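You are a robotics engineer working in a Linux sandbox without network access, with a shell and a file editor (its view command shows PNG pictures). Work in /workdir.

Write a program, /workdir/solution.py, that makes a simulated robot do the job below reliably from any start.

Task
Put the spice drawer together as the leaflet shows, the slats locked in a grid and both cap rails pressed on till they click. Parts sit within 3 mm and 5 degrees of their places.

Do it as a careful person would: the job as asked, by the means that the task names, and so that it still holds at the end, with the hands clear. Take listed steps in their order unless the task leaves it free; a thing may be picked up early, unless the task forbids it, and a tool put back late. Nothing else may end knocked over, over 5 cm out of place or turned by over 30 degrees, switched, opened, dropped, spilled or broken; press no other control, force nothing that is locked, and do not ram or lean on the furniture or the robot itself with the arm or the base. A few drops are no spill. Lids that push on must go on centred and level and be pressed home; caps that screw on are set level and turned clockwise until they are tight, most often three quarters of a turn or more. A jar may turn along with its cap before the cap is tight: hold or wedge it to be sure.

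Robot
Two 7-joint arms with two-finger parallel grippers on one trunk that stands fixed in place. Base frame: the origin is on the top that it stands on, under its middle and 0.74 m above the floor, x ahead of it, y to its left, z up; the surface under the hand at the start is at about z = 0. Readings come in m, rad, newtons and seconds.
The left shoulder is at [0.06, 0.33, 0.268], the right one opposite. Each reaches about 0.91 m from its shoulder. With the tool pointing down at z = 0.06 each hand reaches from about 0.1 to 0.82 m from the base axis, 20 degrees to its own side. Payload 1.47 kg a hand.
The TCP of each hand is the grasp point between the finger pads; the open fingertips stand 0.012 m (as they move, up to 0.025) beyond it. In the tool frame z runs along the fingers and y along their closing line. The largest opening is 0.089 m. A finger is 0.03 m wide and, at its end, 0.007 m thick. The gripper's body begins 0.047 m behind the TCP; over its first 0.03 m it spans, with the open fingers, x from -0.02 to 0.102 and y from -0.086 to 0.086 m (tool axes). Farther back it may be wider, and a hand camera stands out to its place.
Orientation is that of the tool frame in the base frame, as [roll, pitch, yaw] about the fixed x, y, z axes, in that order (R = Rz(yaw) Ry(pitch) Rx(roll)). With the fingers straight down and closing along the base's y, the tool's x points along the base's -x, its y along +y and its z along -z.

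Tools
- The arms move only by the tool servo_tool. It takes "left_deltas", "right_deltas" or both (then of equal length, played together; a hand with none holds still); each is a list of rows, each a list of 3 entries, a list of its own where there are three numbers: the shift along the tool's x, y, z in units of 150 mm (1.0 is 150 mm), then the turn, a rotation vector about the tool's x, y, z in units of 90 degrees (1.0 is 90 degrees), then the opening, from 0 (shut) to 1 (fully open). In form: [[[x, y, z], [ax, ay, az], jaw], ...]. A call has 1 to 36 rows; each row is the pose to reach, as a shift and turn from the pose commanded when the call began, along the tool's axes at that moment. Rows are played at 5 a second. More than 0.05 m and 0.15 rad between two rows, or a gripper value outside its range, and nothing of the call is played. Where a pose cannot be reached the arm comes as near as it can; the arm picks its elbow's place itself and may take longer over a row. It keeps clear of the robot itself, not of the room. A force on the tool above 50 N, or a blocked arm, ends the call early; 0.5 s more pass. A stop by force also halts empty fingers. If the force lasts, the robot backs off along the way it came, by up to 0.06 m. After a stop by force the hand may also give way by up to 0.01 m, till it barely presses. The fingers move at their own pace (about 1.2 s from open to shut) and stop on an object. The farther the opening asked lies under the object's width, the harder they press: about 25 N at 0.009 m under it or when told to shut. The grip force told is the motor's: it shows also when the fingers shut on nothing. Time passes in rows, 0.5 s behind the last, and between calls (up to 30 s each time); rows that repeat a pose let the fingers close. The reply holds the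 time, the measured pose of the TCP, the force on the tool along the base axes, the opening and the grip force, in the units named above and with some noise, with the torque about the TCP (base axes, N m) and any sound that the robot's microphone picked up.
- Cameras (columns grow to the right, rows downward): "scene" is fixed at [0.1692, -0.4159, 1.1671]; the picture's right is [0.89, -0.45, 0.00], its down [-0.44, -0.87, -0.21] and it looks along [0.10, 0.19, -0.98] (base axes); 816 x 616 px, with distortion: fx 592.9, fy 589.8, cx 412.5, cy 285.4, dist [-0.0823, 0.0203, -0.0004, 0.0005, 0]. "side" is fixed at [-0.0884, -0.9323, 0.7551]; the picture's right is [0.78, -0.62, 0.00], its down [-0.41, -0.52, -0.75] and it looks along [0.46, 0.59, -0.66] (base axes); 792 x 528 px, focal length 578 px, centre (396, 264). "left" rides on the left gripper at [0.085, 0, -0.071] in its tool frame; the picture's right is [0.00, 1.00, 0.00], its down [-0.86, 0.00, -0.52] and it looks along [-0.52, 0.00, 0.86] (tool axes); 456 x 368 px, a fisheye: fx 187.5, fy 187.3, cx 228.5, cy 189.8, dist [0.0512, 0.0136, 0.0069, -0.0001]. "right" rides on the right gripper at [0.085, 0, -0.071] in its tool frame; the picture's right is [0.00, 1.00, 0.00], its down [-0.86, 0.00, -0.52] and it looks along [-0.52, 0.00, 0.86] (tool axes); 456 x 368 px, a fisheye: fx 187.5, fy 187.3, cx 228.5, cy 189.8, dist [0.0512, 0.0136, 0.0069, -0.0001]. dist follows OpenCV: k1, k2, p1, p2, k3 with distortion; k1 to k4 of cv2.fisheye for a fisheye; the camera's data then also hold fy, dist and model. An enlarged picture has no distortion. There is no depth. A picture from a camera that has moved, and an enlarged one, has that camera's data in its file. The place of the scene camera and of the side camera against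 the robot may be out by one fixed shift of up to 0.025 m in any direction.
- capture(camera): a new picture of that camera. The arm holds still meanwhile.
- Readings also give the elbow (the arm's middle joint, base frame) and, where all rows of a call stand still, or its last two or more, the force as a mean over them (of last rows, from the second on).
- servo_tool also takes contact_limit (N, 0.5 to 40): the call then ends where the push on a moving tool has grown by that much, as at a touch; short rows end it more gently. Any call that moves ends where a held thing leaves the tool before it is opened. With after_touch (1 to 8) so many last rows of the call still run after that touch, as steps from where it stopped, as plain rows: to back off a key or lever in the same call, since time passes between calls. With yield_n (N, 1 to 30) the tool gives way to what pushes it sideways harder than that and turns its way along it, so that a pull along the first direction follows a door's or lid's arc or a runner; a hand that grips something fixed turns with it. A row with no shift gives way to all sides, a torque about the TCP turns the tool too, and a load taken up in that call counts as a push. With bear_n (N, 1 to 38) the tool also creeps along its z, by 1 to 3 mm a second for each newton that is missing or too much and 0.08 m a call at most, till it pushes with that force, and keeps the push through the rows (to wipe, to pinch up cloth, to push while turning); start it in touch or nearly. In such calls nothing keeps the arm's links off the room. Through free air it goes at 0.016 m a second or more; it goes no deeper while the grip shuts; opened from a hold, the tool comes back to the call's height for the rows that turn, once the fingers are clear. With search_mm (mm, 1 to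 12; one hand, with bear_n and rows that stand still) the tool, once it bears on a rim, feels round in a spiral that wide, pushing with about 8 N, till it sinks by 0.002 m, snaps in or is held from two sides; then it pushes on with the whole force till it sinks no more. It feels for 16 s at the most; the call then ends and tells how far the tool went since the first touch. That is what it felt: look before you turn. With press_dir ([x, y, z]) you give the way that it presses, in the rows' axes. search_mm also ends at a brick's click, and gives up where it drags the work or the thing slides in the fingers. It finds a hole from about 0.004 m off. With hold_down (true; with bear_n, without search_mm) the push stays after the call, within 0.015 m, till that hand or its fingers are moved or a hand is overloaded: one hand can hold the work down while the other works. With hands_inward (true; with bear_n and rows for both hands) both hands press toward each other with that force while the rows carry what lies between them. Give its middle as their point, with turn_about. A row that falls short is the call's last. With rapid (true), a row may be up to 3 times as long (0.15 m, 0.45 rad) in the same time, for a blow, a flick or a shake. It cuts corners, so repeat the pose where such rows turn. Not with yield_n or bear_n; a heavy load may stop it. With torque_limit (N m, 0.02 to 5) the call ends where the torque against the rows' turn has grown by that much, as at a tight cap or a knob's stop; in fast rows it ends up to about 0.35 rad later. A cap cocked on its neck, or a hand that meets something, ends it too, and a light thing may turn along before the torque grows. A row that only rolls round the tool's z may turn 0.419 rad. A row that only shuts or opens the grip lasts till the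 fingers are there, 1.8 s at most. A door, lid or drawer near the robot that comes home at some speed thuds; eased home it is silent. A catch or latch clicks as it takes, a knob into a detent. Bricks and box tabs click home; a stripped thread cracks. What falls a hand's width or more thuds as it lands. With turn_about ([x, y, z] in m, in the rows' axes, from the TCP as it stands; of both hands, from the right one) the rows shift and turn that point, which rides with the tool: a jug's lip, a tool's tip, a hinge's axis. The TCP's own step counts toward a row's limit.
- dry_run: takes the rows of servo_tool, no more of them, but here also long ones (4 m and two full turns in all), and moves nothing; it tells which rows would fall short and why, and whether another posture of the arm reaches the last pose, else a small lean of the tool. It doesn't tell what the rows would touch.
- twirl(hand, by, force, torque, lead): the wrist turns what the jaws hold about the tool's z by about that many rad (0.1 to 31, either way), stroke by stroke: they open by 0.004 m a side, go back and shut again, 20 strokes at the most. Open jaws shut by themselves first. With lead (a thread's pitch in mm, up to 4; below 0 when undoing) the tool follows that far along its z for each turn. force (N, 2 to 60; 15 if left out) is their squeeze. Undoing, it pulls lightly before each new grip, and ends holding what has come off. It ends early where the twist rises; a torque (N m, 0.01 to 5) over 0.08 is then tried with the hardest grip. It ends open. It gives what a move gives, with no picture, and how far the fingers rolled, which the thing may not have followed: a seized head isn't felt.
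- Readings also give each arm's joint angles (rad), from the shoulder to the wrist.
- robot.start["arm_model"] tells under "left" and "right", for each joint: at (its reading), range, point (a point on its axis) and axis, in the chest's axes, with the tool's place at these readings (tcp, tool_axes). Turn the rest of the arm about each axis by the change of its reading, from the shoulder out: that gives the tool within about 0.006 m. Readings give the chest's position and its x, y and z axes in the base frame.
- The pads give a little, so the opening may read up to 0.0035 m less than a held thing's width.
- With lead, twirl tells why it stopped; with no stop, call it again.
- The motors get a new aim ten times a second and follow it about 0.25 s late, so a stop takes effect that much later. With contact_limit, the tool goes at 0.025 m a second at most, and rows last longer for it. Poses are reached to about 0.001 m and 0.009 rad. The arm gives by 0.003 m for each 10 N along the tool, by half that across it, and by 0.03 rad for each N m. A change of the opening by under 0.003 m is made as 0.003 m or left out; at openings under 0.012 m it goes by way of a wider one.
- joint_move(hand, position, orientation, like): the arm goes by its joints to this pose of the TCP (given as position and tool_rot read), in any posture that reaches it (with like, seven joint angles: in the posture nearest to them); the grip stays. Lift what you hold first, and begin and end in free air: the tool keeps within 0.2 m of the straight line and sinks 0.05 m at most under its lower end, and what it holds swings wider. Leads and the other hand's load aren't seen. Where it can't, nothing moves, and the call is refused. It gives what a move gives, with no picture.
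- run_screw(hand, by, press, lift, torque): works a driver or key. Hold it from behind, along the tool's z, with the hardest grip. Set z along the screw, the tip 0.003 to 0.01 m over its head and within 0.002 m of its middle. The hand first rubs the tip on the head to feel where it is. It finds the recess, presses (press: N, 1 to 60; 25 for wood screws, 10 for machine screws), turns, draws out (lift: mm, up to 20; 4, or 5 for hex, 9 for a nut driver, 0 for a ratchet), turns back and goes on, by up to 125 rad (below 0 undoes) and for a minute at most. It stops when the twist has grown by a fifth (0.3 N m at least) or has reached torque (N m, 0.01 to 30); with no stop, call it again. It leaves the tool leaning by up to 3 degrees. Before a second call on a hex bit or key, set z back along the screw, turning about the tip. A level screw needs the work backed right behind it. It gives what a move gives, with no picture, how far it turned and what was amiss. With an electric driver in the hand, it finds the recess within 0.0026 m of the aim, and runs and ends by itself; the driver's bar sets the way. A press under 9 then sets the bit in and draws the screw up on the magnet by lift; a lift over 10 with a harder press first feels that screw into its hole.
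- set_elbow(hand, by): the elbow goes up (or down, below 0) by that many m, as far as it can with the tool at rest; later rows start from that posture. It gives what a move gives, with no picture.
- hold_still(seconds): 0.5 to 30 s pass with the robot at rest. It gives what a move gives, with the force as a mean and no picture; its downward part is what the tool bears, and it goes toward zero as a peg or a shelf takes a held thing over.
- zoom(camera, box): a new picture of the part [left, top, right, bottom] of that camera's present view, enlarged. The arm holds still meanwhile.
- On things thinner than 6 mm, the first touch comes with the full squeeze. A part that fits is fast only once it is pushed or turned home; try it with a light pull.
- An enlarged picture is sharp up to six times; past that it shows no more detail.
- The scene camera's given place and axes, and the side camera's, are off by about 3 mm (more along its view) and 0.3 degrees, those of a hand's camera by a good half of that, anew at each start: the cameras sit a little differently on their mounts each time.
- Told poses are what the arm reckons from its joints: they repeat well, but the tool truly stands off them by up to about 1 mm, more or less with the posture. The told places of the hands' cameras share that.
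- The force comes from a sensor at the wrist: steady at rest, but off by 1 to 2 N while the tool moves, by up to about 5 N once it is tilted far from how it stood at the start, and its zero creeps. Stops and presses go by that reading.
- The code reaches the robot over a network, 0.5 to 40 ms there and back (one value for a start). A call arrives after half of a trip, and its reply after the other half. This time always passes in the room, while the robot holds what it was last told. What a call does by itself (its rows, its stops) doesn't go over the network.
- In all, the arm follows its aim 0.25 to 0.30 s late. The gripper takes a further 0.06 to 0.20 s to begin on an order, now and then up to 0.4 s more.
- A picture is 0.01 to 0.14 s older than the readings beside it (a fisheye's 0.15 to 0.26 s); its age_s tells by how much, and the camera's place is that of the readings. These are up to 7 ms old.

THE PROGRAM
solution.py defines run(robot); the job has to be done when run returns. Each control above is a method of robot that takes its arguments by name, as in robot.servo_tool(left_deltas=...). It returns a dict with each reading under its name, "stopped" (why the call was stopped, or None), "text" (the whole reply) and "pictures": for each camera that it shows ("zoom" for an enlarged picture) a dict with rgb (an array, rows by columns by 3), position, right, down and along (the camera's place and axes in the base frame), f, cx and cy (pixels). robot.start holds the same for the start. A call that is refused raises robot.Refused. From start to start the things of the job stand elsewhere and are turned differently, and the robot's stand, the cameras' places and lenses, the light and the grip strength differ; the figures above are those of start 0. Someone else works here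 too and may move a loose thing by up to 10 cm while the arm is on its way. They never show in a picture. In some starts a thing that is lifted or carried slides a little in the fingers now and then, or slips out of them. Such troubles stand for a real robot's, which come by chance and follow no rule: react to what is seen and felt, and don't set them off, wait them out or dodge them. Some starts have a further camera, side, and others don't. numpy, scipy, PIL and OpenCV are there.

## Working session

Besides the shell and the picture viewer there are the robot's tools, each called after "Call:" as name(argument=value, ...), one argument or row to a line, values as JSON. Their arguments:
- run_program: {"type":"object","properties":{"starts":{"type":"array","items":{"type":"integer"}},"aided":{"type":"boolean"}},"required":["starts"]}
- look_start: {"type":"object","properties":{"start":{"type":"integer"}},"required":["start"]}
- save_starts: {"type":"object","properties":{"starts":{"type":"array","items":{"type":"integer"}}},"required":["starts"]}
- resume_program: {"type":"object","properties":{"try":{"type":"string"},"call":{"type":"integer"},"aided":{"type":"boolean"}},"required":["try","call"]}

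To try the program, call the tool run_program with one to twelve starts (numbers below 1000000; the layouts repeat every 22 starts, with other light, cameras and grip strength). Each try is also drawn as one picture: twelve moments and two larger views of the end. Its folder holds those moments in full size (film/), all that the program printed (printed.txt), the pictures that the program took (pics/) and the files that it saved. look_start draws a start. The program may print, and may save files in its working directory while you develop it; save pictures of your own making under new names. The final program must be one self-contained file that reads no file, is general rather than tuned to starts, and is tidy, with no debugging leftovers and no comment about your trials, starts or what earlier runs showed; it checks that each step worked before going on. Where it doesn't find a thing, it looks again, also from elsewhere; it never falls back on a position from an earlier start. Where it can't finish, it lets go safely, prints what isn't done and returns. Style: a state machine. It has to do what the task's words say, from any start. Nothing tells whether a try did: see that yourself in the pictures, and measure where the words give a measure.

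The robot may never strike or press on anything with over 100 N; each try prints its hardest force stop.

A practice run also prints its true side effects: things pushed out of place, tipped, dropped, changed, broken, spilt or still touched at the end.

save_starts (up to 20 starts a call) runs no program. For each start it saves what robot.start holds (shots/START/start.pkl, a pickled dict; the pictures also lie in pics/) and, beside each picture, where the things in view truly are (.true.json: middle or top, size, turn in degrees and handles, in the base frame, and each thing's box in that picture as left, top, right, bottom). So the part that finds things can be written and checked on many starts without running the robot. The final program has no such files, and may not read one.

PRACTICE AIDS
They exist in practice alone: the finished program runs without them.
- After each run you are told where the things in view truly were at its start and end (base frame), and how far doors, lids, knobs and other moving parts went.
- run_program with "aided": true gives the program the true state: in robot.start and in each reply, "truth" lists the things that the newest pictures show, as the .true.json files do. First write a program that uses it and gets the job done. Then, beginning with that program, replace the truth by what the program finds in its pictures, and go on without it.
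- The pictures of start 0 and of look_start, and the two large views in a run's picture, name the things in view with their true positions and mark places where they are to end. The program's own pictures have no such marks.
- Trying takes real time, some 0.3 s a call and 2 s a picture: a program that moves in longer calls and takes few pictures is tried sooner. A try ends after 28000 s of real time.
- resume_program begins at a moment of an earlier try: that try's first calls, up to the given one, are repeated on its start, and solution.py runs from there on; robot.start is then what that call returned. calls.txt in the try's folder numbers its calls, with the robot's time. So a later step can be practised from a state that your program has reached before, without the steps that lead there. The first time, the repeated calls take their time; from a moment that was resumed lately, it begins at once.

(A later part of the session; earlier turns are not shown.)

```bash
cd /workdir; cut -c1-220 runs/014_start1/log.txt | awk 'NR<=230'
```

```text
SURVEY [the back panel] call 0 t=0 cpu=0
    fit frame v0-13 (315.5 -179.1 0.1 | -0.35 0.10 -180.00) step [-0.1  0.3  0.1 -6.1  1.8 -1.8] sup 0.61 end 0.64 n 4441
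CALIBRATE [the back panel] call 34 t=71 cpu=5
    mounts ['(1.0 0.5 -1.2 | -0.06 -0.11 -0.27)', '(-0.4 -0.2 -0.2 | 0.09 -0.11 0.12)'] (315.1 -179.2 -0.0 | 0.00 0.00 -0.05)
IDENTIFY [the back panel] call 53 t=123 cpu=8
    fit leaflet v0-13 (483.8 -138.7 5.0 | -30.08 -0.02 -89.58) step [  0.1  -1.9   3.6 -15.   -1.    1. ] sup 0.72 end 0.63 n 1334
    fit front v0-13 (327.7 -486.4 5.2 | 0.02 -0.02 -0.08) step [  0.4  -0.   -2.8   0.4  -0.3 -12.1] sup 0.37 end 0.28 n 4238
    fit front v0-13 (330.3 -474.5 3.7 | 0.14 0.00 -0.05) step [-0.9 -2.7  7.6  2.4  0.  -0.2] sup 0.65 end 0.52 n 4173
    fit back panel v0-13 (330.4 27.4 3.6 | -0.42 0.03 179.98) step [-0.4  0.5 -1.4 -7.3  0.6  0.3] sup 0.66 end 0.63 n 2737
    fit long slat v0-13 (330.6 -383.3 5.5 | -0.69 0.05 179.95) step [  0.5  -0.8  -0.5 -12.1   0.8   4.1] sup 0.66 end 0.63 n 2106
    fit long slat v0-13 (330.9 -431.8 5.3 | -0.13 0.05 179.97) step [-0.5 -0.2 -0.7 -2.2  0.9 -2.1] sup 0.67 end 0.57 n 2069
    fit cap rail v0-13 (360.3 -659.2 3.1 | -0.33 -0.12 11.04) step [ 0.9 -5.6 -6.9 -5.7 -2.2 -1. ] sup 0.55 end 0.59 n 1278
    fit cap rail v0-13 (320.0 261.9 -2.4 | -0.57 -0.17 -169.38) step [  2.2  -1.2   2.6 -10.   -3.    0.4] sup 0.71 end 0.72 n 1330
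    fit short slat v0-13 (330.2 80.4 3.5 | 0.39 -0.03 -0.05) step [-0.4  0.   0.5  6.8 -0.6 -0. ] sup 0.64 end 0.60 n 1837
    fit short slat v0-13 (264.9 -887.9 1.4 | -0.04 0.09 90.24) step [ 3.   4.6  1.4 -0.6  1.6 -7.5] sup 0.35 end 0.30 n 1202
    fit short slat v0-13 (330.3 176.6 3.8 | -0.21 -0.08 179.93) step [ 1.4  0.  -2.2 -3.7 -1.4 -2.2] sup 0.60 end 0.65 n 1840
    fit short slat v0-13 (264.9 -887.9 1.4 | -0.04 0.09 90.24) step [ 3.   4.6  1.4 -0.6  1.6 -7.5] sup 0.35 end 0.30 n 1202
    fit short slat v0-13 (265.0 -879.1 4.6 | -0.12 -0.01 90.21) step [-0.5  4.5  4.6 -2.  -0.2 -8. ] sup 0.35 end 0.30 n 1214
    fit short slat v0-13 (265.0 -871.8 5.4 | -0.08 -0.09 90.19) step [-1.6  4.3  5.4 -1.4 -1.5 -8.3] sup 0.33 end 0.28 n 1225
    fit short slat v0-13 (273.0 -862.4 -1.8 | -0.79 0.02 90.34) step [ -0.4  -3.5  -1.8 -13.8   0.5  -5.8] sup 0.30 end 0.24 n 1305
    fit short slat v0-13 (273.0 -853.3 -1.6 | -0.76 0.09 90.33) step [  0.5  -3.6  -1.6 -13.3   1.5  -5.9] sup 0.29 end 0.22 n 1324
    fit batten v0-13 (329.9 -589.1 -0.3 | -0.63 0.02 -0.06) step [ -2.   -0.2  -9.3 -11.    0.4  -1.7] sup 0.83 end 0.60 n 582
    fit batten v0-13 (330.6 232.9 0.0 | -0.75 -0.02 179.98) step [  2.6  -1.2   3.  -13.   -0.3   0.9] sup 0.69 end 0.54 n 899
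SURVEY [the back panel] call 53 t=123 cpu=40
IDENTIFY [the back panel] call 86 t=219 cpu=41
    fit short slat v22-35 (330.2 128.7 3.6 | 0.53 -0.07 -0.02) step [ 0.6  0.9  0.6  9.2 -1.2 -1. ] sup 0.64 end 0.64 n 1962
CHOOSE [the back panel] call 86 t=219 cpu=46
LOCATE [the back panel] call 86 t=219 cpu=46
    truth drawer back panel [0.33, 0.025, 0.04] -180.0 0 [0.005, 0.075] believed [0.3304 0.0271 0.0386]
    fit back panel v36-36 (329.6 26.7 3.9 | -0.41 0.05 179.94) step [ 0.8  0.7  0.3  0.   0.3 -0.7] sup 0.83 end 0.54 n 182
PICK [the back panel] call 91 t=239 cpu=47
    grasp left q 0 along 0 open 36 w 11.9 (0.0 0.0 68.6 | 180.00 0.00 180.00)
ALIGN [the back panel] call 97 t=249 cpu=47
    truth drawer back panel [0.419, -0.18, 0.151] 90.0 0 [0.116, 0.186] believed [ 0.42   -0.1787  0.1499]
    truth drawer back panel [0.419, -0.18, 0.151] 90.0 0 [0.116, 0.186] believed [ 0.42   -0.1787  0.1499]
    fit frame v37-38 (316.4 -178.7 -0.1 | 0.02 -0.02 -0.04) step [ 1.3  0.5 -0.   0.4 -0.3  0.2] sup 0.74 end 0.68 n 773
    fit back panel v37-37 (420.6 -179.1 115.6 | 0.03 0.18 90.27) step [-0.1 -0.6  0.7 -0.   6.3  1.9] sup 0.81 end 0.55 n 82
INSERT [the back panel] call 100 t=254 cpu=47
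    settle [-0.5  0.3  0.1  0.2  0.3 -0.2] -> [-0.6  0.3  0.2  0.1  0.3 -0.1] in 6
      78.7 [-0.3  -0.3   0.5   0.03 -0.05 -0.01] False
      71.9 [-0.7  -0.3   0.2   0.    0.01  0.07] False
      62.2 [-1.5   0.   -0.1   0.09  0.03  0.01] False
      52.0 [-0.5  -0.1   0.6   0.05  0.    0.06] False
      42.1 [-0.4  -0.2   0.7   0.01 -0.03  0.02] False
      32.3 [-0.3  -0.2   0.6   0.03 -0.03  0.02] False
      22.2 [-0.7  -0.7   0.3   0.05 -0.02  0.06] False
      12.2 [-2.6  -0.6   0.9   0.05 -0.05  0.04] False
      1.9 [-0.8   0.    0.6   0.03 -0.06  0.07] False
      -0.4 [-0.9   0.2   1.7  -0.12 -0.05  0.  ] True
VERIFY [the back panel] call 121 t=283 cpu=47
    truth drawer back panel [0.419, -0.18, 0.043] 90.0 0 [0.008, 0.078] believed [ 0.4214 -0.1788  0.0429]
    truth drawer back panel [0.419, -0.18, 0.043] 90.0 0 [0.008, 0.078] believed [ 0.4214 -0.1788  0.0429]
    fit frame v39-40 (316.2 -178.5 -0.2 | 0.01 -0.03 -0.09) step [-0.2  0.3 -0.1  0.2 -0.5 -0.9] sup 0.66 end 0.63 n 785
    fit back panel v39-40 (420.8 -179.6 8.1 | -0.21 -0.24 89.95) step [-0.9  0.7  0.1 -3.7 -4.2 -0.2] sup 0.67 end 0.51 n 575
CHOOSE [the front] call 126 t=293 cpu=48
LOCATE [the front] call 126 t=293 cpu=48
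    truth spice drawer front [0.33, -0.499, 0.055] 0.0 0 [0.005, 0.105] believed [ 0.3303 -0.4966  0.0536]
    fit front v41-41 (329.7 -475.5 4.1 | 0.11 0.03 -0.12) step [-0.6 -0.9  0.4 -0.5  0.4 -1.1] sup 0.83 end 0.53 n 405
PICK [the front] call 132 t=309 cpu=48
    grasp right q 0 along 0 open 40 w 15.9 (0.0 -26.0 98.4 | 180.00 0.00 -0.00)
ALIGN [the front] call 138 t=319 cpu=48
    truth spice drawer front [0.188, -0.18, 0.164] -90.0 1 [0.113, 0.215] believed [ 0.1894 -0.1787  0.1637]
    truth spice drawer front [0.188, -0.18, 0.164] -90.0 1 [0.113, 0.215] believed [ 0.1894 -0.1787  0.1637]
    fit frame v42-43 (314.1 -178.5 0.5 | 0.04 0.01 -0.02) step [-2.  -0.   0.7  0.6  0.1  1.3] sup 0.68 end 0.59 n 630
    fit front v42-42 (210.8 -179.9 111.7 | -0.23 -0.48 -90.18) step [ 0.3 -0.1 -2.  -5.6 -8.9 -1. ] sup 0.63 end 0.47 n 191
INSERT [the front] call 141 t=324 cpu=49
    settle [ 0.5 -1.  -1.3  0.2 -1.  -0.2] -> [-0.1 -0.  -1.6 -0.4 -0.  -0.5] in 2
      77.7 [-0.1   0.3   0.1  -0.06 -0.02  0.  ] False
      72.5 [ 1.5   0.5   1.3   0.01 -0.23  0.  ] False
      61.5 [ 2.1  -1.8   1.4  -0.08 -0.22  0.11] False
      51.3 [ 0.9   0.2   0.   -0.06 -0.08  0.1 ] False
      41.4 [ 2.7   0.3  -0.7  -0.04 -0.24 -0.18] False
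      31.3 [ 0.6   0.    0.   -0.01 -0.05 -0.04] False
      21.2 [ 0.    0.    0.5   0.   -0.06 -0.04] False
      11.4 [ 0.8   0.2   0.    0.02 -0.05 -0.02] False
      1.0 [ 0.5  -0.1   0.    0.04 -0.06 -0.02] False
      -3.1 [ 0.6  -0.5   0.1   0.04 -0.09 -0.01] True
VERIFY [the front] call 158 t=349 cpu=49
    truth spice drawer front [0.188, -0.179, 0.058] -90.0 0 [0.008, 0.108] believed [ 0.1871 -0.1785  0.0585]
    truth spice drawer front [0.188, -0.179, 0.058] -90.0 0 [0.008, 0.108] believed [ 0.1871 -0.1785  0.0585]
    fit frame v44-45 (314.1 -178.7 0.0 | 0.02 0.02 -0.07) step [-0.  -0.1 -0.5  0.4  0.3 -1. ] sup 0.66 end 0.57 n 561
    fit front v44-45 (209.7 -177.5 6.9 | -0.11 0.20 -90.08) step [-0.9  0.7 -1.6 -1.9  3.4 -1.1] sup 0.74 end 0.67 n 995
CHOOSE [the right short slat] call 163 t=356 cpu=49
LOCATE [the right short slat] call 163 t=356 cpu=49
    truth short divider slat [0.33, 0.078, 0.032] 0.0 0 [0.005, 0.059] believed [0.3302 0.0802 0.0305]
    fit short slat v46-46 (330.1 79.7 3.8 | 0.40 -0.03 -0.04) step [-0.1 -0.7  0.3  0.2 -0.   0.3] sup 0.80 end 0.64 n 141
PICK [the right short slat] call 168 t=373 cpu=50
    grasp left q 0 along 0 open 30 w 5.9 (0.0 0.0 52.8 | 180.00 0.00 -0.00)
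ALIGN [the right short slat] call 174 t=382 cpu=50
    truth short divider slat [0.312, -0.246, 0.13] -1.0 0 [0.103, 0.157] believed [ 0.3124 -0.2453  0.1287]
    truth short divider slat [0.312, -0.246, 0.13] -1.0 0 [0.103, 0.157] believed [ 0.3124 -0.2453  0.1287]
    fit frame v47-48 (315.7 -178.7 -0.0 | 0.02 -0.03 -0.03) step [ 1.5  0.  -0.   0.4 -0.5  0.7] sup 0.59 end 0.55 n 753
    fit short slat v47-47 (312.8 -244.2 103.0 | 0.21 -0.31 -0.61) step [ 0.1  1.   1.3  0.  -6.8  0.3] sup 0.73 end 0.61 n 72
INSERT [the right short slat] call 177 t=387 cpu=50
    settle [-1.9  0.4 -1.5 -1.9  0.3 -0.5] -> [-0.4  0.  -1.5 -0.4 -0.1 -0.5] in 1
      65.6 [ 0.   -0.4   0.2   0.05  0.01  0.  ] False
      59.6 [0.   0.2  0.   0.06 0.01 0.  ] False
      49.2 [-0.1  -0.1   0.    0.01  0.    0.01] False
      39.1 [ 0.1  -0.1   0.3   0.02  0.02  0.  ] False
      29.7 [ 0.   -0.1   0.1   0.01  0.01  0.  ] False
      18.6 [-0.4  -0.3  -0.1   0.04 -0.05  0.01] False
      9.7 [ 0.   -0.5   0.    0.08  0.    0.  ] False
      0.3 [-0.3  -0.2   1.6   0.05 -0.1  -0.01] False
      -0.0 [-0.3   0.2   1.7   0.09  0.04  0.  ] True
VERIFY [the right short slat] call 192 t=408 cpu=50
    truth short divider slat [0.316, -0.247, 0.035] -1.0 0 [0.008, 0.062] believed [ 0.3156 -0.2461  0.035 ]
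    truth short divider slat [0.316, -0.247, 0.035] -1.0 0 [0.008, 0.062] believed [ 0.3156 -0.2461  0.035 ]
    fit frame v49-50 (315.6 -178.7 -0.6 | 0.00 -0.01 0.02) step [-0.   0.  -0.5  0.  -0.1  1. ] sup 0.63 end 0.57 n 365
    fit short slat v49-50 (316.7 -246.6 7.3 | -0.28 -0.38 -0.59) step [ 0.9 -0.3 -0.7 -4.9 -6.7 -0.4] sup 0.67 end 0.63 n 395
CHOOSE [the middle short slat] call 197 t=418 cpu=51
LOCATE [the middle short slat] call 197 t=418 cpu=51
    truth short divider slat [0.33, 0.126, 0.032] 0.0 0 [0.005, 0.059] believed [0.3301 0.1285 0.0306]
    fit short slat v51-51 (329.4 127.2 3.9 | 0.55 -0.05 -0.06) step [-0.8 -1.5  0.4  0.4  0.3 -0.7] sup 0.78 end 0.64 n 145
PICK [the middle short slat] call 200 t=425 cpu=51
    grasp left q 0 along 0 open 30 w 5.9 (0.0 0.0 52.8 | 180.00 0.00 -0.00)
ALIGN [the middle short slat] call 206 t=434 cpu=51
    truth short divider slat [0.316, -0.179, 0.131] 0.0 0 [0.104, 0.158] believed [ 0.3152 -0.179   0.1295]
    truth short divider slat [0.316, -0.179, 0.131] 0.0 0 [0.104, 0.158] believed [ 0.3152 -0.179   0.1295]
    fit frame v52-53 (315.3 -179.0 -0.1 | 0.01 -0.04 -0.10) step [-0.3 -0.3  0.4  0.1 -0.7 -2.2] sup 0.63 end 0.55 n 896
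    fit short slat v52-52 (314.6 -177.7 102.8 | -0.21 0.40 -0.36) step [-0.2  1.4  0.3 -0.   8.8  0.7] sup 0.75 end 0.68 n 75
INSERT [the middle short slat] call 209 t=439 cpu=51
    settle [-0.1  0.7  0.3 -0.1 -0.1 -0.1] -> [ 0.5 -1.   0.2  0.6 -0.  -0.2] in 6
      66.4 [-0.4  -0.3   0.6  -0.01  0.02 -0.02] False
      59.1 [-2.2   1.2   0.5   0.09  0.06 -0.03] False
      50.0 [-0.7  -0.1   0.3  -0.02  0.03 -0.03] False
      39.9 [-0.7   0.4   0.1  -0.05 -0.02 -0.03] False
      29.9 [-0.4   0.3   0.1  -0.05  0.   -0.02] False
      19.6 [ 0.1   0.2  -0.1   0.    0.05 -0.01] False
      10.4 [-0.7   0.    0.3   0.   -0.04 -0.01] False
      -0.1 [-0.2   0.1   0.4  -0.03  0.08 -0.02] False
      -0.8 [-0.5   0.8   1.    0.    0.07 -0.04] True
VERIFY [the middle short slat] call 229 t=466 cpu=52
    truth short divider slat [0.316, -0.18, 0.035] 0.0 0 [0.008, 0.062] believed [ 0.3152 -0.1789  0.0349]
    truth short divider slat [0.316, -0.18, 0.035] 0.0 0 [0.008, 0.062] believed [ 0.3152 -0.1789  0.0349]
    fit frame v54-55 (315.5 -178.9 -0.6 | -0.00 0.00 -0.05) step [ 0.3  0.1 -0.5 -0.1  0.1  1. ] sup 0.70 end 0.70 n 250
    fit short slat v54-55 (316.8 -179.9 8.1 | -0.35 -0.59 -0.45) step [  1.3  -0.8   0.3  -6.  -10.2   3.3] sup 0.64 end 0.64 n 423
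CHOOSE [the left short slat] call 234 t=473 cpu=52
LOCATE [the left short slat] call 234 t=473 cpu=52
    truth short divider slat [0.33, 0.174, 0.032] 0.0 0 [0.005, 0.059] believed [0.3303 0.1765 0.0308]
    fit short slat v56-56 (329.7 174.8 4.1 | -0.23 -0.06 179.96) step [ 0.6  1.8  0.3 -0.3  0.3  0.5] sup 0.79 end 0.66 n 148
PICK [the left short slat] call 237 t=480 cpu=52
    grasp left q 0 along 0 open 30 w 5.9 (0.0 0.0 52.8 | 180.00 0.00 180.00)
ALIGN [the left short slat] call 243 t=489 cpu=52
    truth short divider slat [0.315, -0.111, 0.131] 0.0 0 [0.104, 0.158] believed [ 0.3154 -0.1108  0.1295]
    truth short divider slat [0.315, -0.111, 0.131] 0.0 0 [0.104, 0.158] believed [ 0.3154 -0.1108  0.1295]
    fit frame v57-58 (314.6 -179.1 -0.5 | 0.01 -0.04 -0.12) step [-0.9 -0.2  0.1  0.2 -0.8 -1.3] sup 0.71 end 0.63 n 735
    fit short slat v57-57 (315.1 -109.9 103.3 | -0.10 0.20 179.60) step [ 0.4 -0.8  0.8 -0.1  0.6  0.1] sup 0.70 end 0.63 n 71
INSERT [the left short slat] call 246 t=494 cpu=53
    settle [ 0.5  0.6 -0.2  0.4 -0.3 -0.9] -> [ 0.2 -0.8 -0.1  0.2  0.1 -0.8] in 6
      66.4 [ 0.2  -0.2  -0.1   0.03  0.02  0.01] False
      60.1 [ 0.1  -0.5   0.2  -0.02  0.06  0.07] False
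      49.6 [ 0.2  -0.9  -0.1   0.06  0.01  0.05] False
      39.7 [ 0.1  -0.7   0.    0.04  0.04  0.05] False
      29.9 [ 0.2  -0.7  -0.1   0.03  0.04  0.05] False
      20.1 [ 0.8  -1.1   0.4   0.05  0.04  0.08] False
      9.9 [ 0.8  -0.5   0.1   0.02  0.05  0.04] False
      -0.1 [ 0.5  -0.3   0.2   0.04  0.07  0.02] False
      -0.1 [ 0.2  -0.6   0.4   0.04 -0.03 -0.01] True
VERIFY [the left short slat] call 266 t=520 cpu=53
    truth short divider slat [0.315, -0.113, 0.035] -1.0 0 [0.008, 0.062] believed [ 0.3147 -0.1115  0.0345]
    truth short divider slat [0.315, -0.113, 0.035] -1.0 0 [0.008, 0.062] believed [ 0.3147 -0.1115  0.0345]
    fit frame v59-60 (315.5 -178.9 -0.5 | 0.02 -0.02 -0.09) step [ 1.   0.1  0.   0.3 -0.4  0.6] sup 0.74 end 0.66 n 325
    fit short slat v59-60 (315.5 -112.6 8.3 | 0.75 0.44 179.38) step [-0.6  0.8  0.8 13.1  7.7  0.8] sup 0.64 end 0.61 n 412
CHOOSE [the far long slat] call 271 t=528 cpu=53
LOCATE [the far long slat] call 271 t=528 cpu=53
    truth long divider slat [0.33, -0.385, 0.032] 0.0 0 [0.005, 0.059] believed [ 0.3306 -0.3836  0.0325]
    fit long slat v61-61 (329.6 -384.1 5.6 | -0.74 0.05 179.96) step [ 1.   0.8  0.1 -0.9 -0.   0.2] sup 0.85 end 0.70 n 177
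PICK [the far long slat] call 277 t=545 cpu=54
    grasp right q 0 along -35 open 30 w 5.9 (-35.0 0.0 61.8 | 180.00 0.00 180.00)
ALIGN [the far long slat] call 283 t=555 cpu=54
    truth long divider slat [0.348, -0.179, 0.141] 90.0 0 [0.113, 0.169] believed [ 0.3486 -0.1786  0.1417]
    truth long divider slat [0.348, -0.179, 0.141] 90.0 0 [0.113, 0.169] believed [ 0.3486 -0.1786  0.1417]
    fit frame v62-63 (314.2 -179.2 -1.3 | 0.01 -0.01 -0.11) step [-1.3 -0.2 -0.9  0.2 -0.1 -0.4] sup 0.65 end 0.58 n 441
    fit long slat v62-62 (348.1 -178.8 114.6 | -0.21 -0.31 -90.26) step [-0.  -0.4 -0.2 -0.1 -2.2  1.3] sup 0.67 end 0.48 n 60
INSERT [the far long slat] call 286 t=560 cpu=54
    settle [-0.1  0.4  0.5 -0.8  0.4  0.6] -> [ 0.4 -0.6  0.2  0.  -0.6  0. ] in 6
      78.6 [-0.2   0.3   0.   -0.05 -0.01  0.  ] False
      72.1 [-0.1  -0.1   0.   -0.01 -0.01  0.04] False
      62.2 [ 0.2  -0.1  -0.2   0.01  0.01  0.03] False
      52.4 [ 0.    0.1  -0.3   0.   -0.02  0.03] False
      42.3 [-0.1   0.1   0.   -0.01 -0.03  0.02] False
      32.1 [-0.3   0.2   0.1  -0.03 -0.01  0.03] False
      22.7 [ 1.4  -1.9  -0.1  -0.05 -0.03  0.05] False
      12.0 [ 0.1   0.1   0.1  -0.07  0.01  0.04] False
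      2.2 [ 0.2   0.   -0.3  -0.02  0.02  0.03] False
      1.8 [-1.3  -0.1   1.9  -0.06  0.03  0.09] True
VERIFY [the far long slat] call 307 t=588 cpu=54
    truth long divider slat [0.349, -0.179, 0.035] 90.0 0 [0.008, 0.062] believed [ 0.3477 -0.1793  0.0337]
    truth long divider slat [0.349, -0.179, 0.035] 90.0 0 [0.008, 0.062] believed [ 0.3477 -0.1793  0.0337]
    fit frame v64-65 (314.5 -178.8 -1.0 | 0.05 -0.00 -0.12) step [ 0.3  0.4  0.3  0.9 -0.1 -0.1] sup 0.69 end 0.65 n 477
    fit long slat v64-65 (348.2 -177.5 7.5 | 0.27 0.16 -90.24) step [-1.7  0.4  0.8  4.7  2.9 -2.2] sup 0.77 end 0.75 n 387
CHOOSE [the near long slat] call 312 t=596 cpu=55
LOCATE [the near long slat] call 312 t=596 cpu=55
    truth long divider slat [0.33, -0.433, 0.032] 0.0 0 [0.005, 0.059] believed [ 0.3309 -0.4319  0.0323]
    fit long slat v66-66 (331.0 -432.9 5.3 | -0.13 0.06 -179.95) step [-0.1  1.1 -0.  -0.   0.2  1.5] sup 0.77 end 0.41 n 147
PICK [the near long slat] call 315 t=602 cpu=55
    grasp right q 0 along -35 open 30 w 5.9 (-35.0 0.0 52.8 | 180.00 0.00 180.00)
ALIGN [the near long slat] call 321 t=611 cpu=55
    truth long divider slat [0.281, -0.18, 0.141] 90.0 0 [0.113, 0.168] believed [ 0.2812 -0.1788  0.141 ]
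    truth long divider slat [0.281, -0.18, 0.141] 90.0 0 [0.113, 0.168] believed [ 0.2812 -0.1788  0.141 ]
    fit frame v67-68 (314.2 -179.6 -1.3 | 0.01 0.00 -0.19) step [-0.3 -0.7 -0.4  0.1  0.  -1.1] sup 0.67 end 0.59 n 387
    fit long slat v67-67 (281.0 -178.3 114.6 | 0.03 0.40 -90.38) step [-0.3 -0.2  0.7  0.   2.9  0.2] sup 0.80 end 0.35 n 56
INSERT [the near long slat] call 324 t=616 cpu=55
    settle [-0.2 -0.3 -0.3 -1.1 -0.3 -0.3] -> [-0.3 -0.2 -0.5 -1.2 -0.2 -0.5] in 6
      78.5 [ 0.1   0.1   0.5  -0.02 -0.04  0.03] False
      72.3 [ 0.5   1.9   1.1  -0.05 -0.09  0.15] False
      61.6 [ 0.3   0.8   0.8  -0.06 -0.04  0.05] False
      52.3 [ 0.2   0.1   0.4  -0.01  0.    0.02] False
      41.9 [ 0.6   0.3   0.6  -0.04 -0.02  0.05] False
      31.7 [ 0.1   0.    0.4   0.01 -0.01  0.03] False
      22.2 [ 0.3   0.6   0.6  -0.05 -0.01  0.05] False
      12.2 [ 0.6   0.4   0.5  -0.04  0.    0.05] False
      2.3 [ 0.2   0.    1.7   0.13 -0.02  0.03] False
      2.3 [ 0.1  -0.5   2.5  -0.3   0.03 -0.04] True
VERIFY [the near long slat] call 345 t=644 cpu=55
    truth long divider slat [0.281, -0.18, 0.035] 90.0 0 [0.008, 0.062] believed [ 0.2807 -0.1795  0.0337]
    truth long divider slat [0.281, -0.18, 0.035] 90.0 0 [0.008, 0.062] believed [ 0.2807 -0.1795  0.0337]
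    fit frame v69-70 (314.2 -179.0 -1.5 | 0.03 0.01 -0.11) step [-0.   0.5 -0.2  0.6  0.1  1.3] sup 0.65 end 0.56 n 395
    fit long slat v69-70 (280.9 -178.6 7.1 | 0.39 0.12 -90.04) step [-0.8  0.   0.5  6.8  2.1  2.6] sup 0.77 end 0.66 n 385
CHOOSE [the right cap rail] call 350 t=651 cpu=56
LOCATE [the right cap rail] call 350 t=651 cpu=56
    truth cap rail [0.362, -0.668, 0.007] -79.0 0 [0.0, 0.014] believed [ 0.3603 -0.6592  0.0101]
    fit cap rail v71-71 (360.7 -668.0 2.2 | -0.36 -0.11 11.31) step [-1.3 -8.7 -0.9 -0.5  0.2  4.8] sup 0.76 end 0.50 n 191
LOCATE [the right cap rail] call 353 t=658 cpu=56
    truth cap rail [0.362, -0.668, 0.007] -79.0 0 [0.0, 0.014] believed [ 0.3607 -0.668   0.0092]
    fit cap rail v72-72 (360.9 -668.2 1.5 | -0.36 -0.10 11.32) step [ 0.1 -0.2 -0.8  0.   0.2  0.1] sup 0.76 end 0.50 n 128
PICK [the right cap rail] call 356 t=661 cpu=56
    grasp right q 0 along 10 open 42 w 18.1 (10.0 0.0 26.8 | 180.00 0.00 -0.00)
ALIGN [the right cap rail] call 362 t=670 cpu=56
    truth cap rail [0.314, -0.318, 0.119] -90.0 0 [0.112, 0.126] believed [ 0.3134 -0.3173  0.1206]
```

```bash
cd /workdir; cut -c1-200 runs/014_start1/log.txt | awk 'NR>230' | grep -v '^    truth' ; echo ==========; grep -n '^[A-Z]' runs/014_start8/log.txt | cut -c1-80 | awk '{printf "%s ", $1}'; echo; grep -n '!\|\*\*' runs/014_start8/log.txt | cut -c1-260
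```

```text
    fit frame v73-74 (313.6 -177.6 -0.4 | 0.01 0.00 -0.22) step [-0.6  1.4  1.1  0.2  0.1 -1.9] sup 0.70 end 0.67 n 192
    fit cap rail v73-73 (313.5 -317.5 110.8 | 0.09 0.32 -0.05) step [ 0.1 -0.1 -2.8 -0.1  1.3  1. ] sup 0.89 end 0.98 n 78
INSERT [the right cap rail] call 365 t=676 cpu=57
    settle [-0.4 -0.3  0.4 -0.4  0.4 -1. ] -> [ 0.7  0.1 -0.3  0.7 -0.4 -0.7] in 6
      9.3 [-1.   -0.1   4.5  -0.08  0.27  0.01] False
ALIGN [the right cap rail] call 373 t=685 cpu=57
    fit frame v75-76 (314.3 -177.8 -0.4 | -0.00 -0.00 -0.18) step [ 0.7 -0.2  0.  -0.  -0.1  0.8] sup 0.71 end 0.68 n 188
    fit cap rail v75-75 (312.8 -315.8 113.9 | -0.09 0.06 -0.36) step [ 0.1  0.  -0.2  0.  -0.5 -0.2] sup 0.88 end 0.98 n 80
INSERT [the right cap rail] call 376 t=688 cpu=57
    settle [-0.2  0.4 -0.3 -0.2 -0.4 -0.6] -> [-0.2  0.4 -0.3 -0.2 -0.4 -0.6] in 0
      9.4 [-0.4  -0.1   4.1   0.01  0.12  0.  ] False
ALIGN [the right cap rail] call 378 t=691 cpu=57
    fit frame v77-78 (313.6 -177.6 -0.4 | -0.00 0.00 -0.28) step [-0.7  0.2 -0.1 -0.   0.  -1.7] sup 0.70 end 0.66 n 190
    fit cap rail v77-77 (313.6 -315.8 114.6 | -0.09 0.37 -0.37) step [-0.1  0.1  0.   0.   5.4 -0.2] sup 0.87 end 0.99 n 80
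INSERT [the right cap rail] call 381 t=693 cpu=57
    settle [-0.1  0.3 -0.6 -0.1 -0.1 -0.5] -> [-0.1  0.3 -0.6 -0.1 -0.1 -0.5] in 0
      9.6 [ 0.3   0.2   0.6  -0.02 -0.05  0.  ] True
ALIGN [the right cap rail] call 383 t=696 cpu=57
    fit frame v79-80 (314.0 -177.7 -0.3 | 0.00 -0.00 -0.11) step [ 0.4 -0.1  0.1  0.  -0.   2.9] sup 0.73 end 0.70 n 191
    fit cap rail v79-79 (313.1 -315.6 114.3 | 0.21 0.22 -0.38) step [-0.1  0.2  0.3  0.1  4.4 -0.4] sup 0.83 end 0.99 n 78
INSERT [the right cap rail] call 386 t=698 cpu=58
    settle [ 0.2  0.5  0.2  0.2 -0.7 -0.8] -> [-0.5 -0.6  0.5 -0.5  0.4 -0.5] in 6
      8.1 [ 1.   -1.8   1.5  -0.03  0.01 -0.01] False
      1.0 [ 0.1  -1.3   0.    0.    0.09 -0.1 ] False
      0.5 [-0.7  -0.5   1.9   0.04  0.07  0.  ] True
PRESS [the right cap rail] call 400 t=716 cpu=58
      0.6 [-0.4  -0.5   4.4   0.02  0.01  0.  ] 0
      0.3 [-2.8  -0.8  11.3  -0.02  0.07  0.  ] 0
    ! right heard: snap
      -0.9 [-4.7  -1.6  14.7   0.02  0.17  0.01] 1
VERIFY [the right cap rail] call 409 t=728 cpu=58
    fit frame v81-82 (314.5 -179.2 -0.0 | -0.00 0.00 -0.02) step [ 0.5 -1.5  0.2 -0.1  0.   1.5] sup 0.51 end 0.53 n 102
    fit cap rail v81-82 (314.3 -317.0 78.3 | 1.11 -0.06 -0.09) step [ 0.5 -1.4 -0.4 19.4 -1.1  0.3] sup 0.80 end 0.71 n 388
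CHOOSE [the left cap rail] call 414 t=735 cpu=58
LOCATE [the left cap rail] call 414 t=735 cpu=58
    fit cap rail v83-83 (319.3 260.8 -2.0 | -0.57 -0.16 -169.43) step [ 0.9  0.9  0.4 -0.   0.3 -0.8] sup 0.93 end 0.95 n 130
PICK [the left cap rail] call 419 t=749 cpu=59
    grasp left q 0 along -25 open 24 w 18.1 (-25.0 0.0 30.3 | 180.00 0.00 180.00)
ALIGN [the left cap rail] call 425 t=758 cpu=59
    fit frame v84-85 (315.5 -178.8 -0.1 | 0.00 -0.01 -0.17) step [ 1.   0.5 -0.   0.  -0.1 -2.5] sup 0.76 end 0.77 n 116
    fit cap rail v84-84 (312.7 -39.2 114.4 | -0.24 -0.08 179.83) step [ 0.1 -1.   1.5 -0.5 -0.7  1. ] sup 0.95 end 0.99 n 69
INSERT [the left cap rail] call 428 t=763 cpu=60
    settle [-2.4  0.4 -2.1 -2.4  0.7 -1.7] -> [-0.1 -0.1 -2.1 -0.1 -0.3 -1.7] in 1
      5.7 [ 0.    0.5   0.3  -0.01 -0.01  0.04] False
      0.7 [-3.6   2.3   5.6  -0.01 -0.13  0.05] False
PRESS [the left cap rail] call 436 t=774 cpu=60
      0.4 [-1.2   1.5   5.    0.03  0.05  0.  ] 0
      0.2 [-2.9   3.   12.    0.03  0.05 -0.01] 0
    ! left heard: snap
      -1.0 [-3.9   4.1  15.4   0.08  0.11  0.  ] 1
VERIFY [the left cap rail] call 445 t=786 cpu=60
    fit frame v86-87 (315.4 -178.2 -0.1 | 0.00 0.00 -0.20) step [-0.   0.6 -0.1  0.   0.  -0.5] sup 0.73 end 0.72 n 89
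    fit cap rail v86-87 (315.9 -40.5 77.9 | -0.51 0.20 179.94) step [ 0.  -0.2 -1.  -8.9  3.5  1.9] sup 0.87 end 0.86 n 388
CHOOSE [] call 450 t=795 cpu=60
INSPECT [] call 450 t=795 cpu=60
FINISH [] call 450 t=795 cpu=60
==========
1:SURVEY 3:CALIBRATE 5:IDENTIFY 22:SURVEY 23:IDENTIFY 25:CHOOSE 26:LOCATE 29:PICK 31:ALIGN 36:INSERT 48:VERIFY 53:CHOOSE 54:LOCATE 57:PICK 59:ALIGN 64:INSERT 76:VERIFY 81:CHOOSE 82:LOCATE 85:PICK 87:ALIGN 92:INSERT 102:VERIFY 107:CHOOSE 108:LOCATE 111:PICK 113:ALIGN 118:INSERT 129:VERIFY 134:CHOOSE 135:LOCATE 138:PICK 140:ALIGN 145:INSERT 155:VERIFY 160:CHOOSE 161:LOCATE 164:PICK 166:ALIGN 171:INSERT 183:VERIFY 188:CHOOSE 189:LOCATE 192:PICK 194:ALIGN 199:INSERT 211:VERIFY 216:CHOOSE 217:LOCATE 220:PICK 222:ALIGN 227:INSERT 230:ALIGN 235:INSERT 238:ALIGN 243:INSERT 246:ALIGN 251:INSERT 255:PRESS 260:VERIFY 265:CHOOSE 266:LOCATE 269:PICK 271:ALIGN 276:INSERT 280:PRESS 285:VERIFY 290:PRESS 328:VERIFY 335:LOCATE 342:PICK 350:RESTAGE 355:LOCATE 356:SEARCH 378:SEARCH 400:SEARCH 446:SEARCH 468:SEARCH 490:SEARCH 535:FINISH 
258:    ! right heard: snap
283:    ! left heard: snap
301:    ! left stops so far: 1, the hardest at 53 N / stopped in row 4 (left hand): the force on the tool passed its limit at 53 N (the readings are from after the stop); the commanded pose is now the measured one
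303:    ! left stops so far: 1, the hardest at 53 N
305:    ! left stops so far: 1, the hardest at 53 N
307:    ! left stops so far: 1, the hardest at 53 N
309:    ! left stops so far: 1, the hardest at 53 N
310:    ! left stops so far: 1, the hardest at 53 N
311:    ! left stops so far: 1, the hardest at 53 N
312:    ! left stops so far: 1, the hardest at 53 N
313:    ! left stops so far: 1, the hardest at 53 N
315:    ! left stops so far: 1, the hardest at 53 N
317:    ! left stops so far: 1, the hardest at 53 N
319:    ! left stops so far: 1, the hardest at 53 N
321:    ! left stops so far: 1, the hardest at 53 N
323:    ! left stops so far: 1, the hardest at 53 N
325:    ! left stops so far: 1, the hardest at 53 N
327:    ! left stops so far: 1, the hardest at 53 N
329:    ! left stops so far: 1, the hardest at 53 N
331:    ! left stops so far: 1, the hardest at 53 N
336:    ! left stops so far: 1, the hardest at 53 N
337:    ! left stops so far: 1, the hardest at 53 N
338:    ! left stops so far: 1, the hardest at 53 N
339:    ! right stops so far: 1, the hardest at 53 N
343:    ! right stops so far: 1, the hardest at 53 N
344:    ! right stops so far: 1, the hardest at 53 N
345:    ! right stops so far: 1, the hardest at 53 N
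346:    ! right stops so far: 1, the hardest at 53 N
347:    ! right stops so far: 1, the hardest at 53 N
348:    ! right stops so far: 1, the hardest at 53 N
351:    ! right heard: pop / stops so far: 1, the hardest at 53 N
352:    ! right stops so far: 1, the hardest at 53 N
353:    ! right stops so far: 1, the hardest at 53 N
354:    ! right stops so far: 1, the hardest at 53 N
357:    ! left stops so far: 1, the hardest at 53 N
358:    ! left stops so far: 1, the hardest at 53 N
359:    ! left stops so far: 1, the hardest at 53 N
360:    ! right stops so far: 1, the hardest at 53 N
361:    ! right stops so far: 1, the hardest at 53 N
362:    ! right stops so far: 1, the hardest at 53 N
363:    ! right stops so far: 1, the hardest at 53 N
365:    ! right stops so far: 1, the hardest at 53 N
367:    ! right stops so far: 1, the hardest at 53 N
369:    ! right stops so far: 1, the hardest at 53 N
379:    ! left stops so far: 1, the hardest at 53 N
380:    ! left stops so far: 1, the hardest at 53 N
381:    ! left stops so far: 1, the hardest at 53 N
382:    ! right stops so far: 1, the hardest at 53 N
383:    ! right stops so far: 1, the hardest at 53 N
384:    ! right stops so far: 1, the hardest at 53 N
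385:    ! right stops so far: 1, the hardest at 53 N
387:    ! right stops so far: 1, the hardest at 53 N
389:    ! right stops so far: 1, the hardest at 53 N
391:    ! right stops so far: 1, the hardest at 53 N
401:    ! left stops so far: 1, the hardest at 53 N
402:    ! left stops so far: 1, the hardest at 53 N
403:    ! left stops so far: 1, the hardest at 53 N
404:    ! right stops so far: 1, the hardest at 53 N
405:    ! right stops so far: 1, the hardest at 53 N
406:    ! right stops so far: 1, the hardest at 53 N
407:    ! right stops so far: 1, the hardest at 53 N
408:    ! right stops so far: 1, the hardest at 53 N
409:    ! left stops so far: 1, the hardest at 53 N
411:    ! left stops so far: 1, the hardest at 53 N
413:    ! left stops so far: 1, the hardest at 53 N
415:    ! left stops so far: 1, the hardest at 53 N
417:    ! left stops so far: 1, the hardest at 53 N
419:    ! left stops so far: 1, the hardest at 53 N
421:    ! left stops so far: 1, the hardest at 53 N
423:    ! left stops so far: 1, the hardest at 53 N
424:    ! left stops so far: 1, the hardest at 53 N
425:    ! right stops so far: 1, the hardest at 53 N
427:    ! right stops so far: 1, the hardest at 53 N
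429:    ! right stops so far: 1, the hardest at 53 N
431:    ! right stops so far: 1, the hardest at 53 N
433:    ! right stops so far: 1, the hardest at 53 N
435:    ! right stops so far: 1, the hardest at 53 N
437:    ! right stops so far: 1, the hardest at 53 N
447:    ! left stops so far: 1, the hardest at 53 N
448:    ! left stops so far: 1, the hardest at 53 N
449:    ! left stops so far: 1, the hardest at 53 N
450:    ! right stops so far: 1, the hardest at 53 N
451:    ! right stops so far: 1, the hardest at 53 N
452:    ! right stops so far: 1, the hardest at 53 N
453:    ! right stops so far: 1, the hardest at 53 N
455:    ! right stops so far: 1, the hardest at 53 N
457:    ! right stops so far: 1, the hardest at 53 N
459:    ! right stops so far: 1, the hardest at 53 N
469:    ! left stops so far: 1, the hardest at 53 N
470:    ! left stops so far: 1, the hardest at 53 N
471:    ! left stops so far: 1, the hardest at 53 N
472:    ! right stops so far: 1, the hardest at 53 N
473:    ! right stops so far: 1, the hardest at 53 N
474:    ! right stops so far: 1, the hardest at 53 N
475:    ! right stops so far: 1, the hardest at 53 N
477:    ! right stops so far: 1, the hardest at 53 N
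479:    ! right stops so far: 1, the hardest at 53 N
481:    ! right stops so far: 1, the hardest at 53 N
491:    ! left stops so far: 1, the hardest at 53 N
492:    ! left stops so far: 1, the hardest at 53 N
493:    ! left stops so far: 1, the hardest at 53 N
494:    ! right stops so far: 1, the hardest at 53 N
495:    ! right stops so far: 1, the hardest at 53 N
496:    ! right stops so far: 1, the hardest at 53 N
497:    ! right stops so far: 1, the hardest at 53 N
498:    ! right stops so far: 1, the hardest at 53 N
499:    ! left stops so far: 1, the hardest at 53 N
501:    ! left stops so far: 1, the hardest at 53 N
503:    ! left stops so far: 1, the hardest at 53 N
505:    ! left stops so far: 1, the hardest at 53 N
507:    ! left stops so far: 1, the hardest at 53 N
509:    ! left stops so far: 1, the hardest at 53 N
511:    ! left stops so far: 1, the hardest at 53 N
513:    ! left stops so far: 1, the hardest at 53 N
514:    ! left stops so far: 1, the hardest at 53 N
515:    ! right stops so far: 1, the hardest at 53 N
517:    ! right stops so far: 1, the hardest at 53 N
519:    ! right stops so far: 1, the hardest at 53 N
521:    ! right stops so far: 1, the hardest at 53 N
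523:    ! right stops so far: 1, the hardest at 53 N
525:    ! right stops so far: 1, the hardest at 53 N
527:    ! right stops so far: 1, the hardest at 53 N
536:    ! right stops so far: 1, the hardest at 53 N
537:    ! right stops so far: 1, the hardest at 53 N
```

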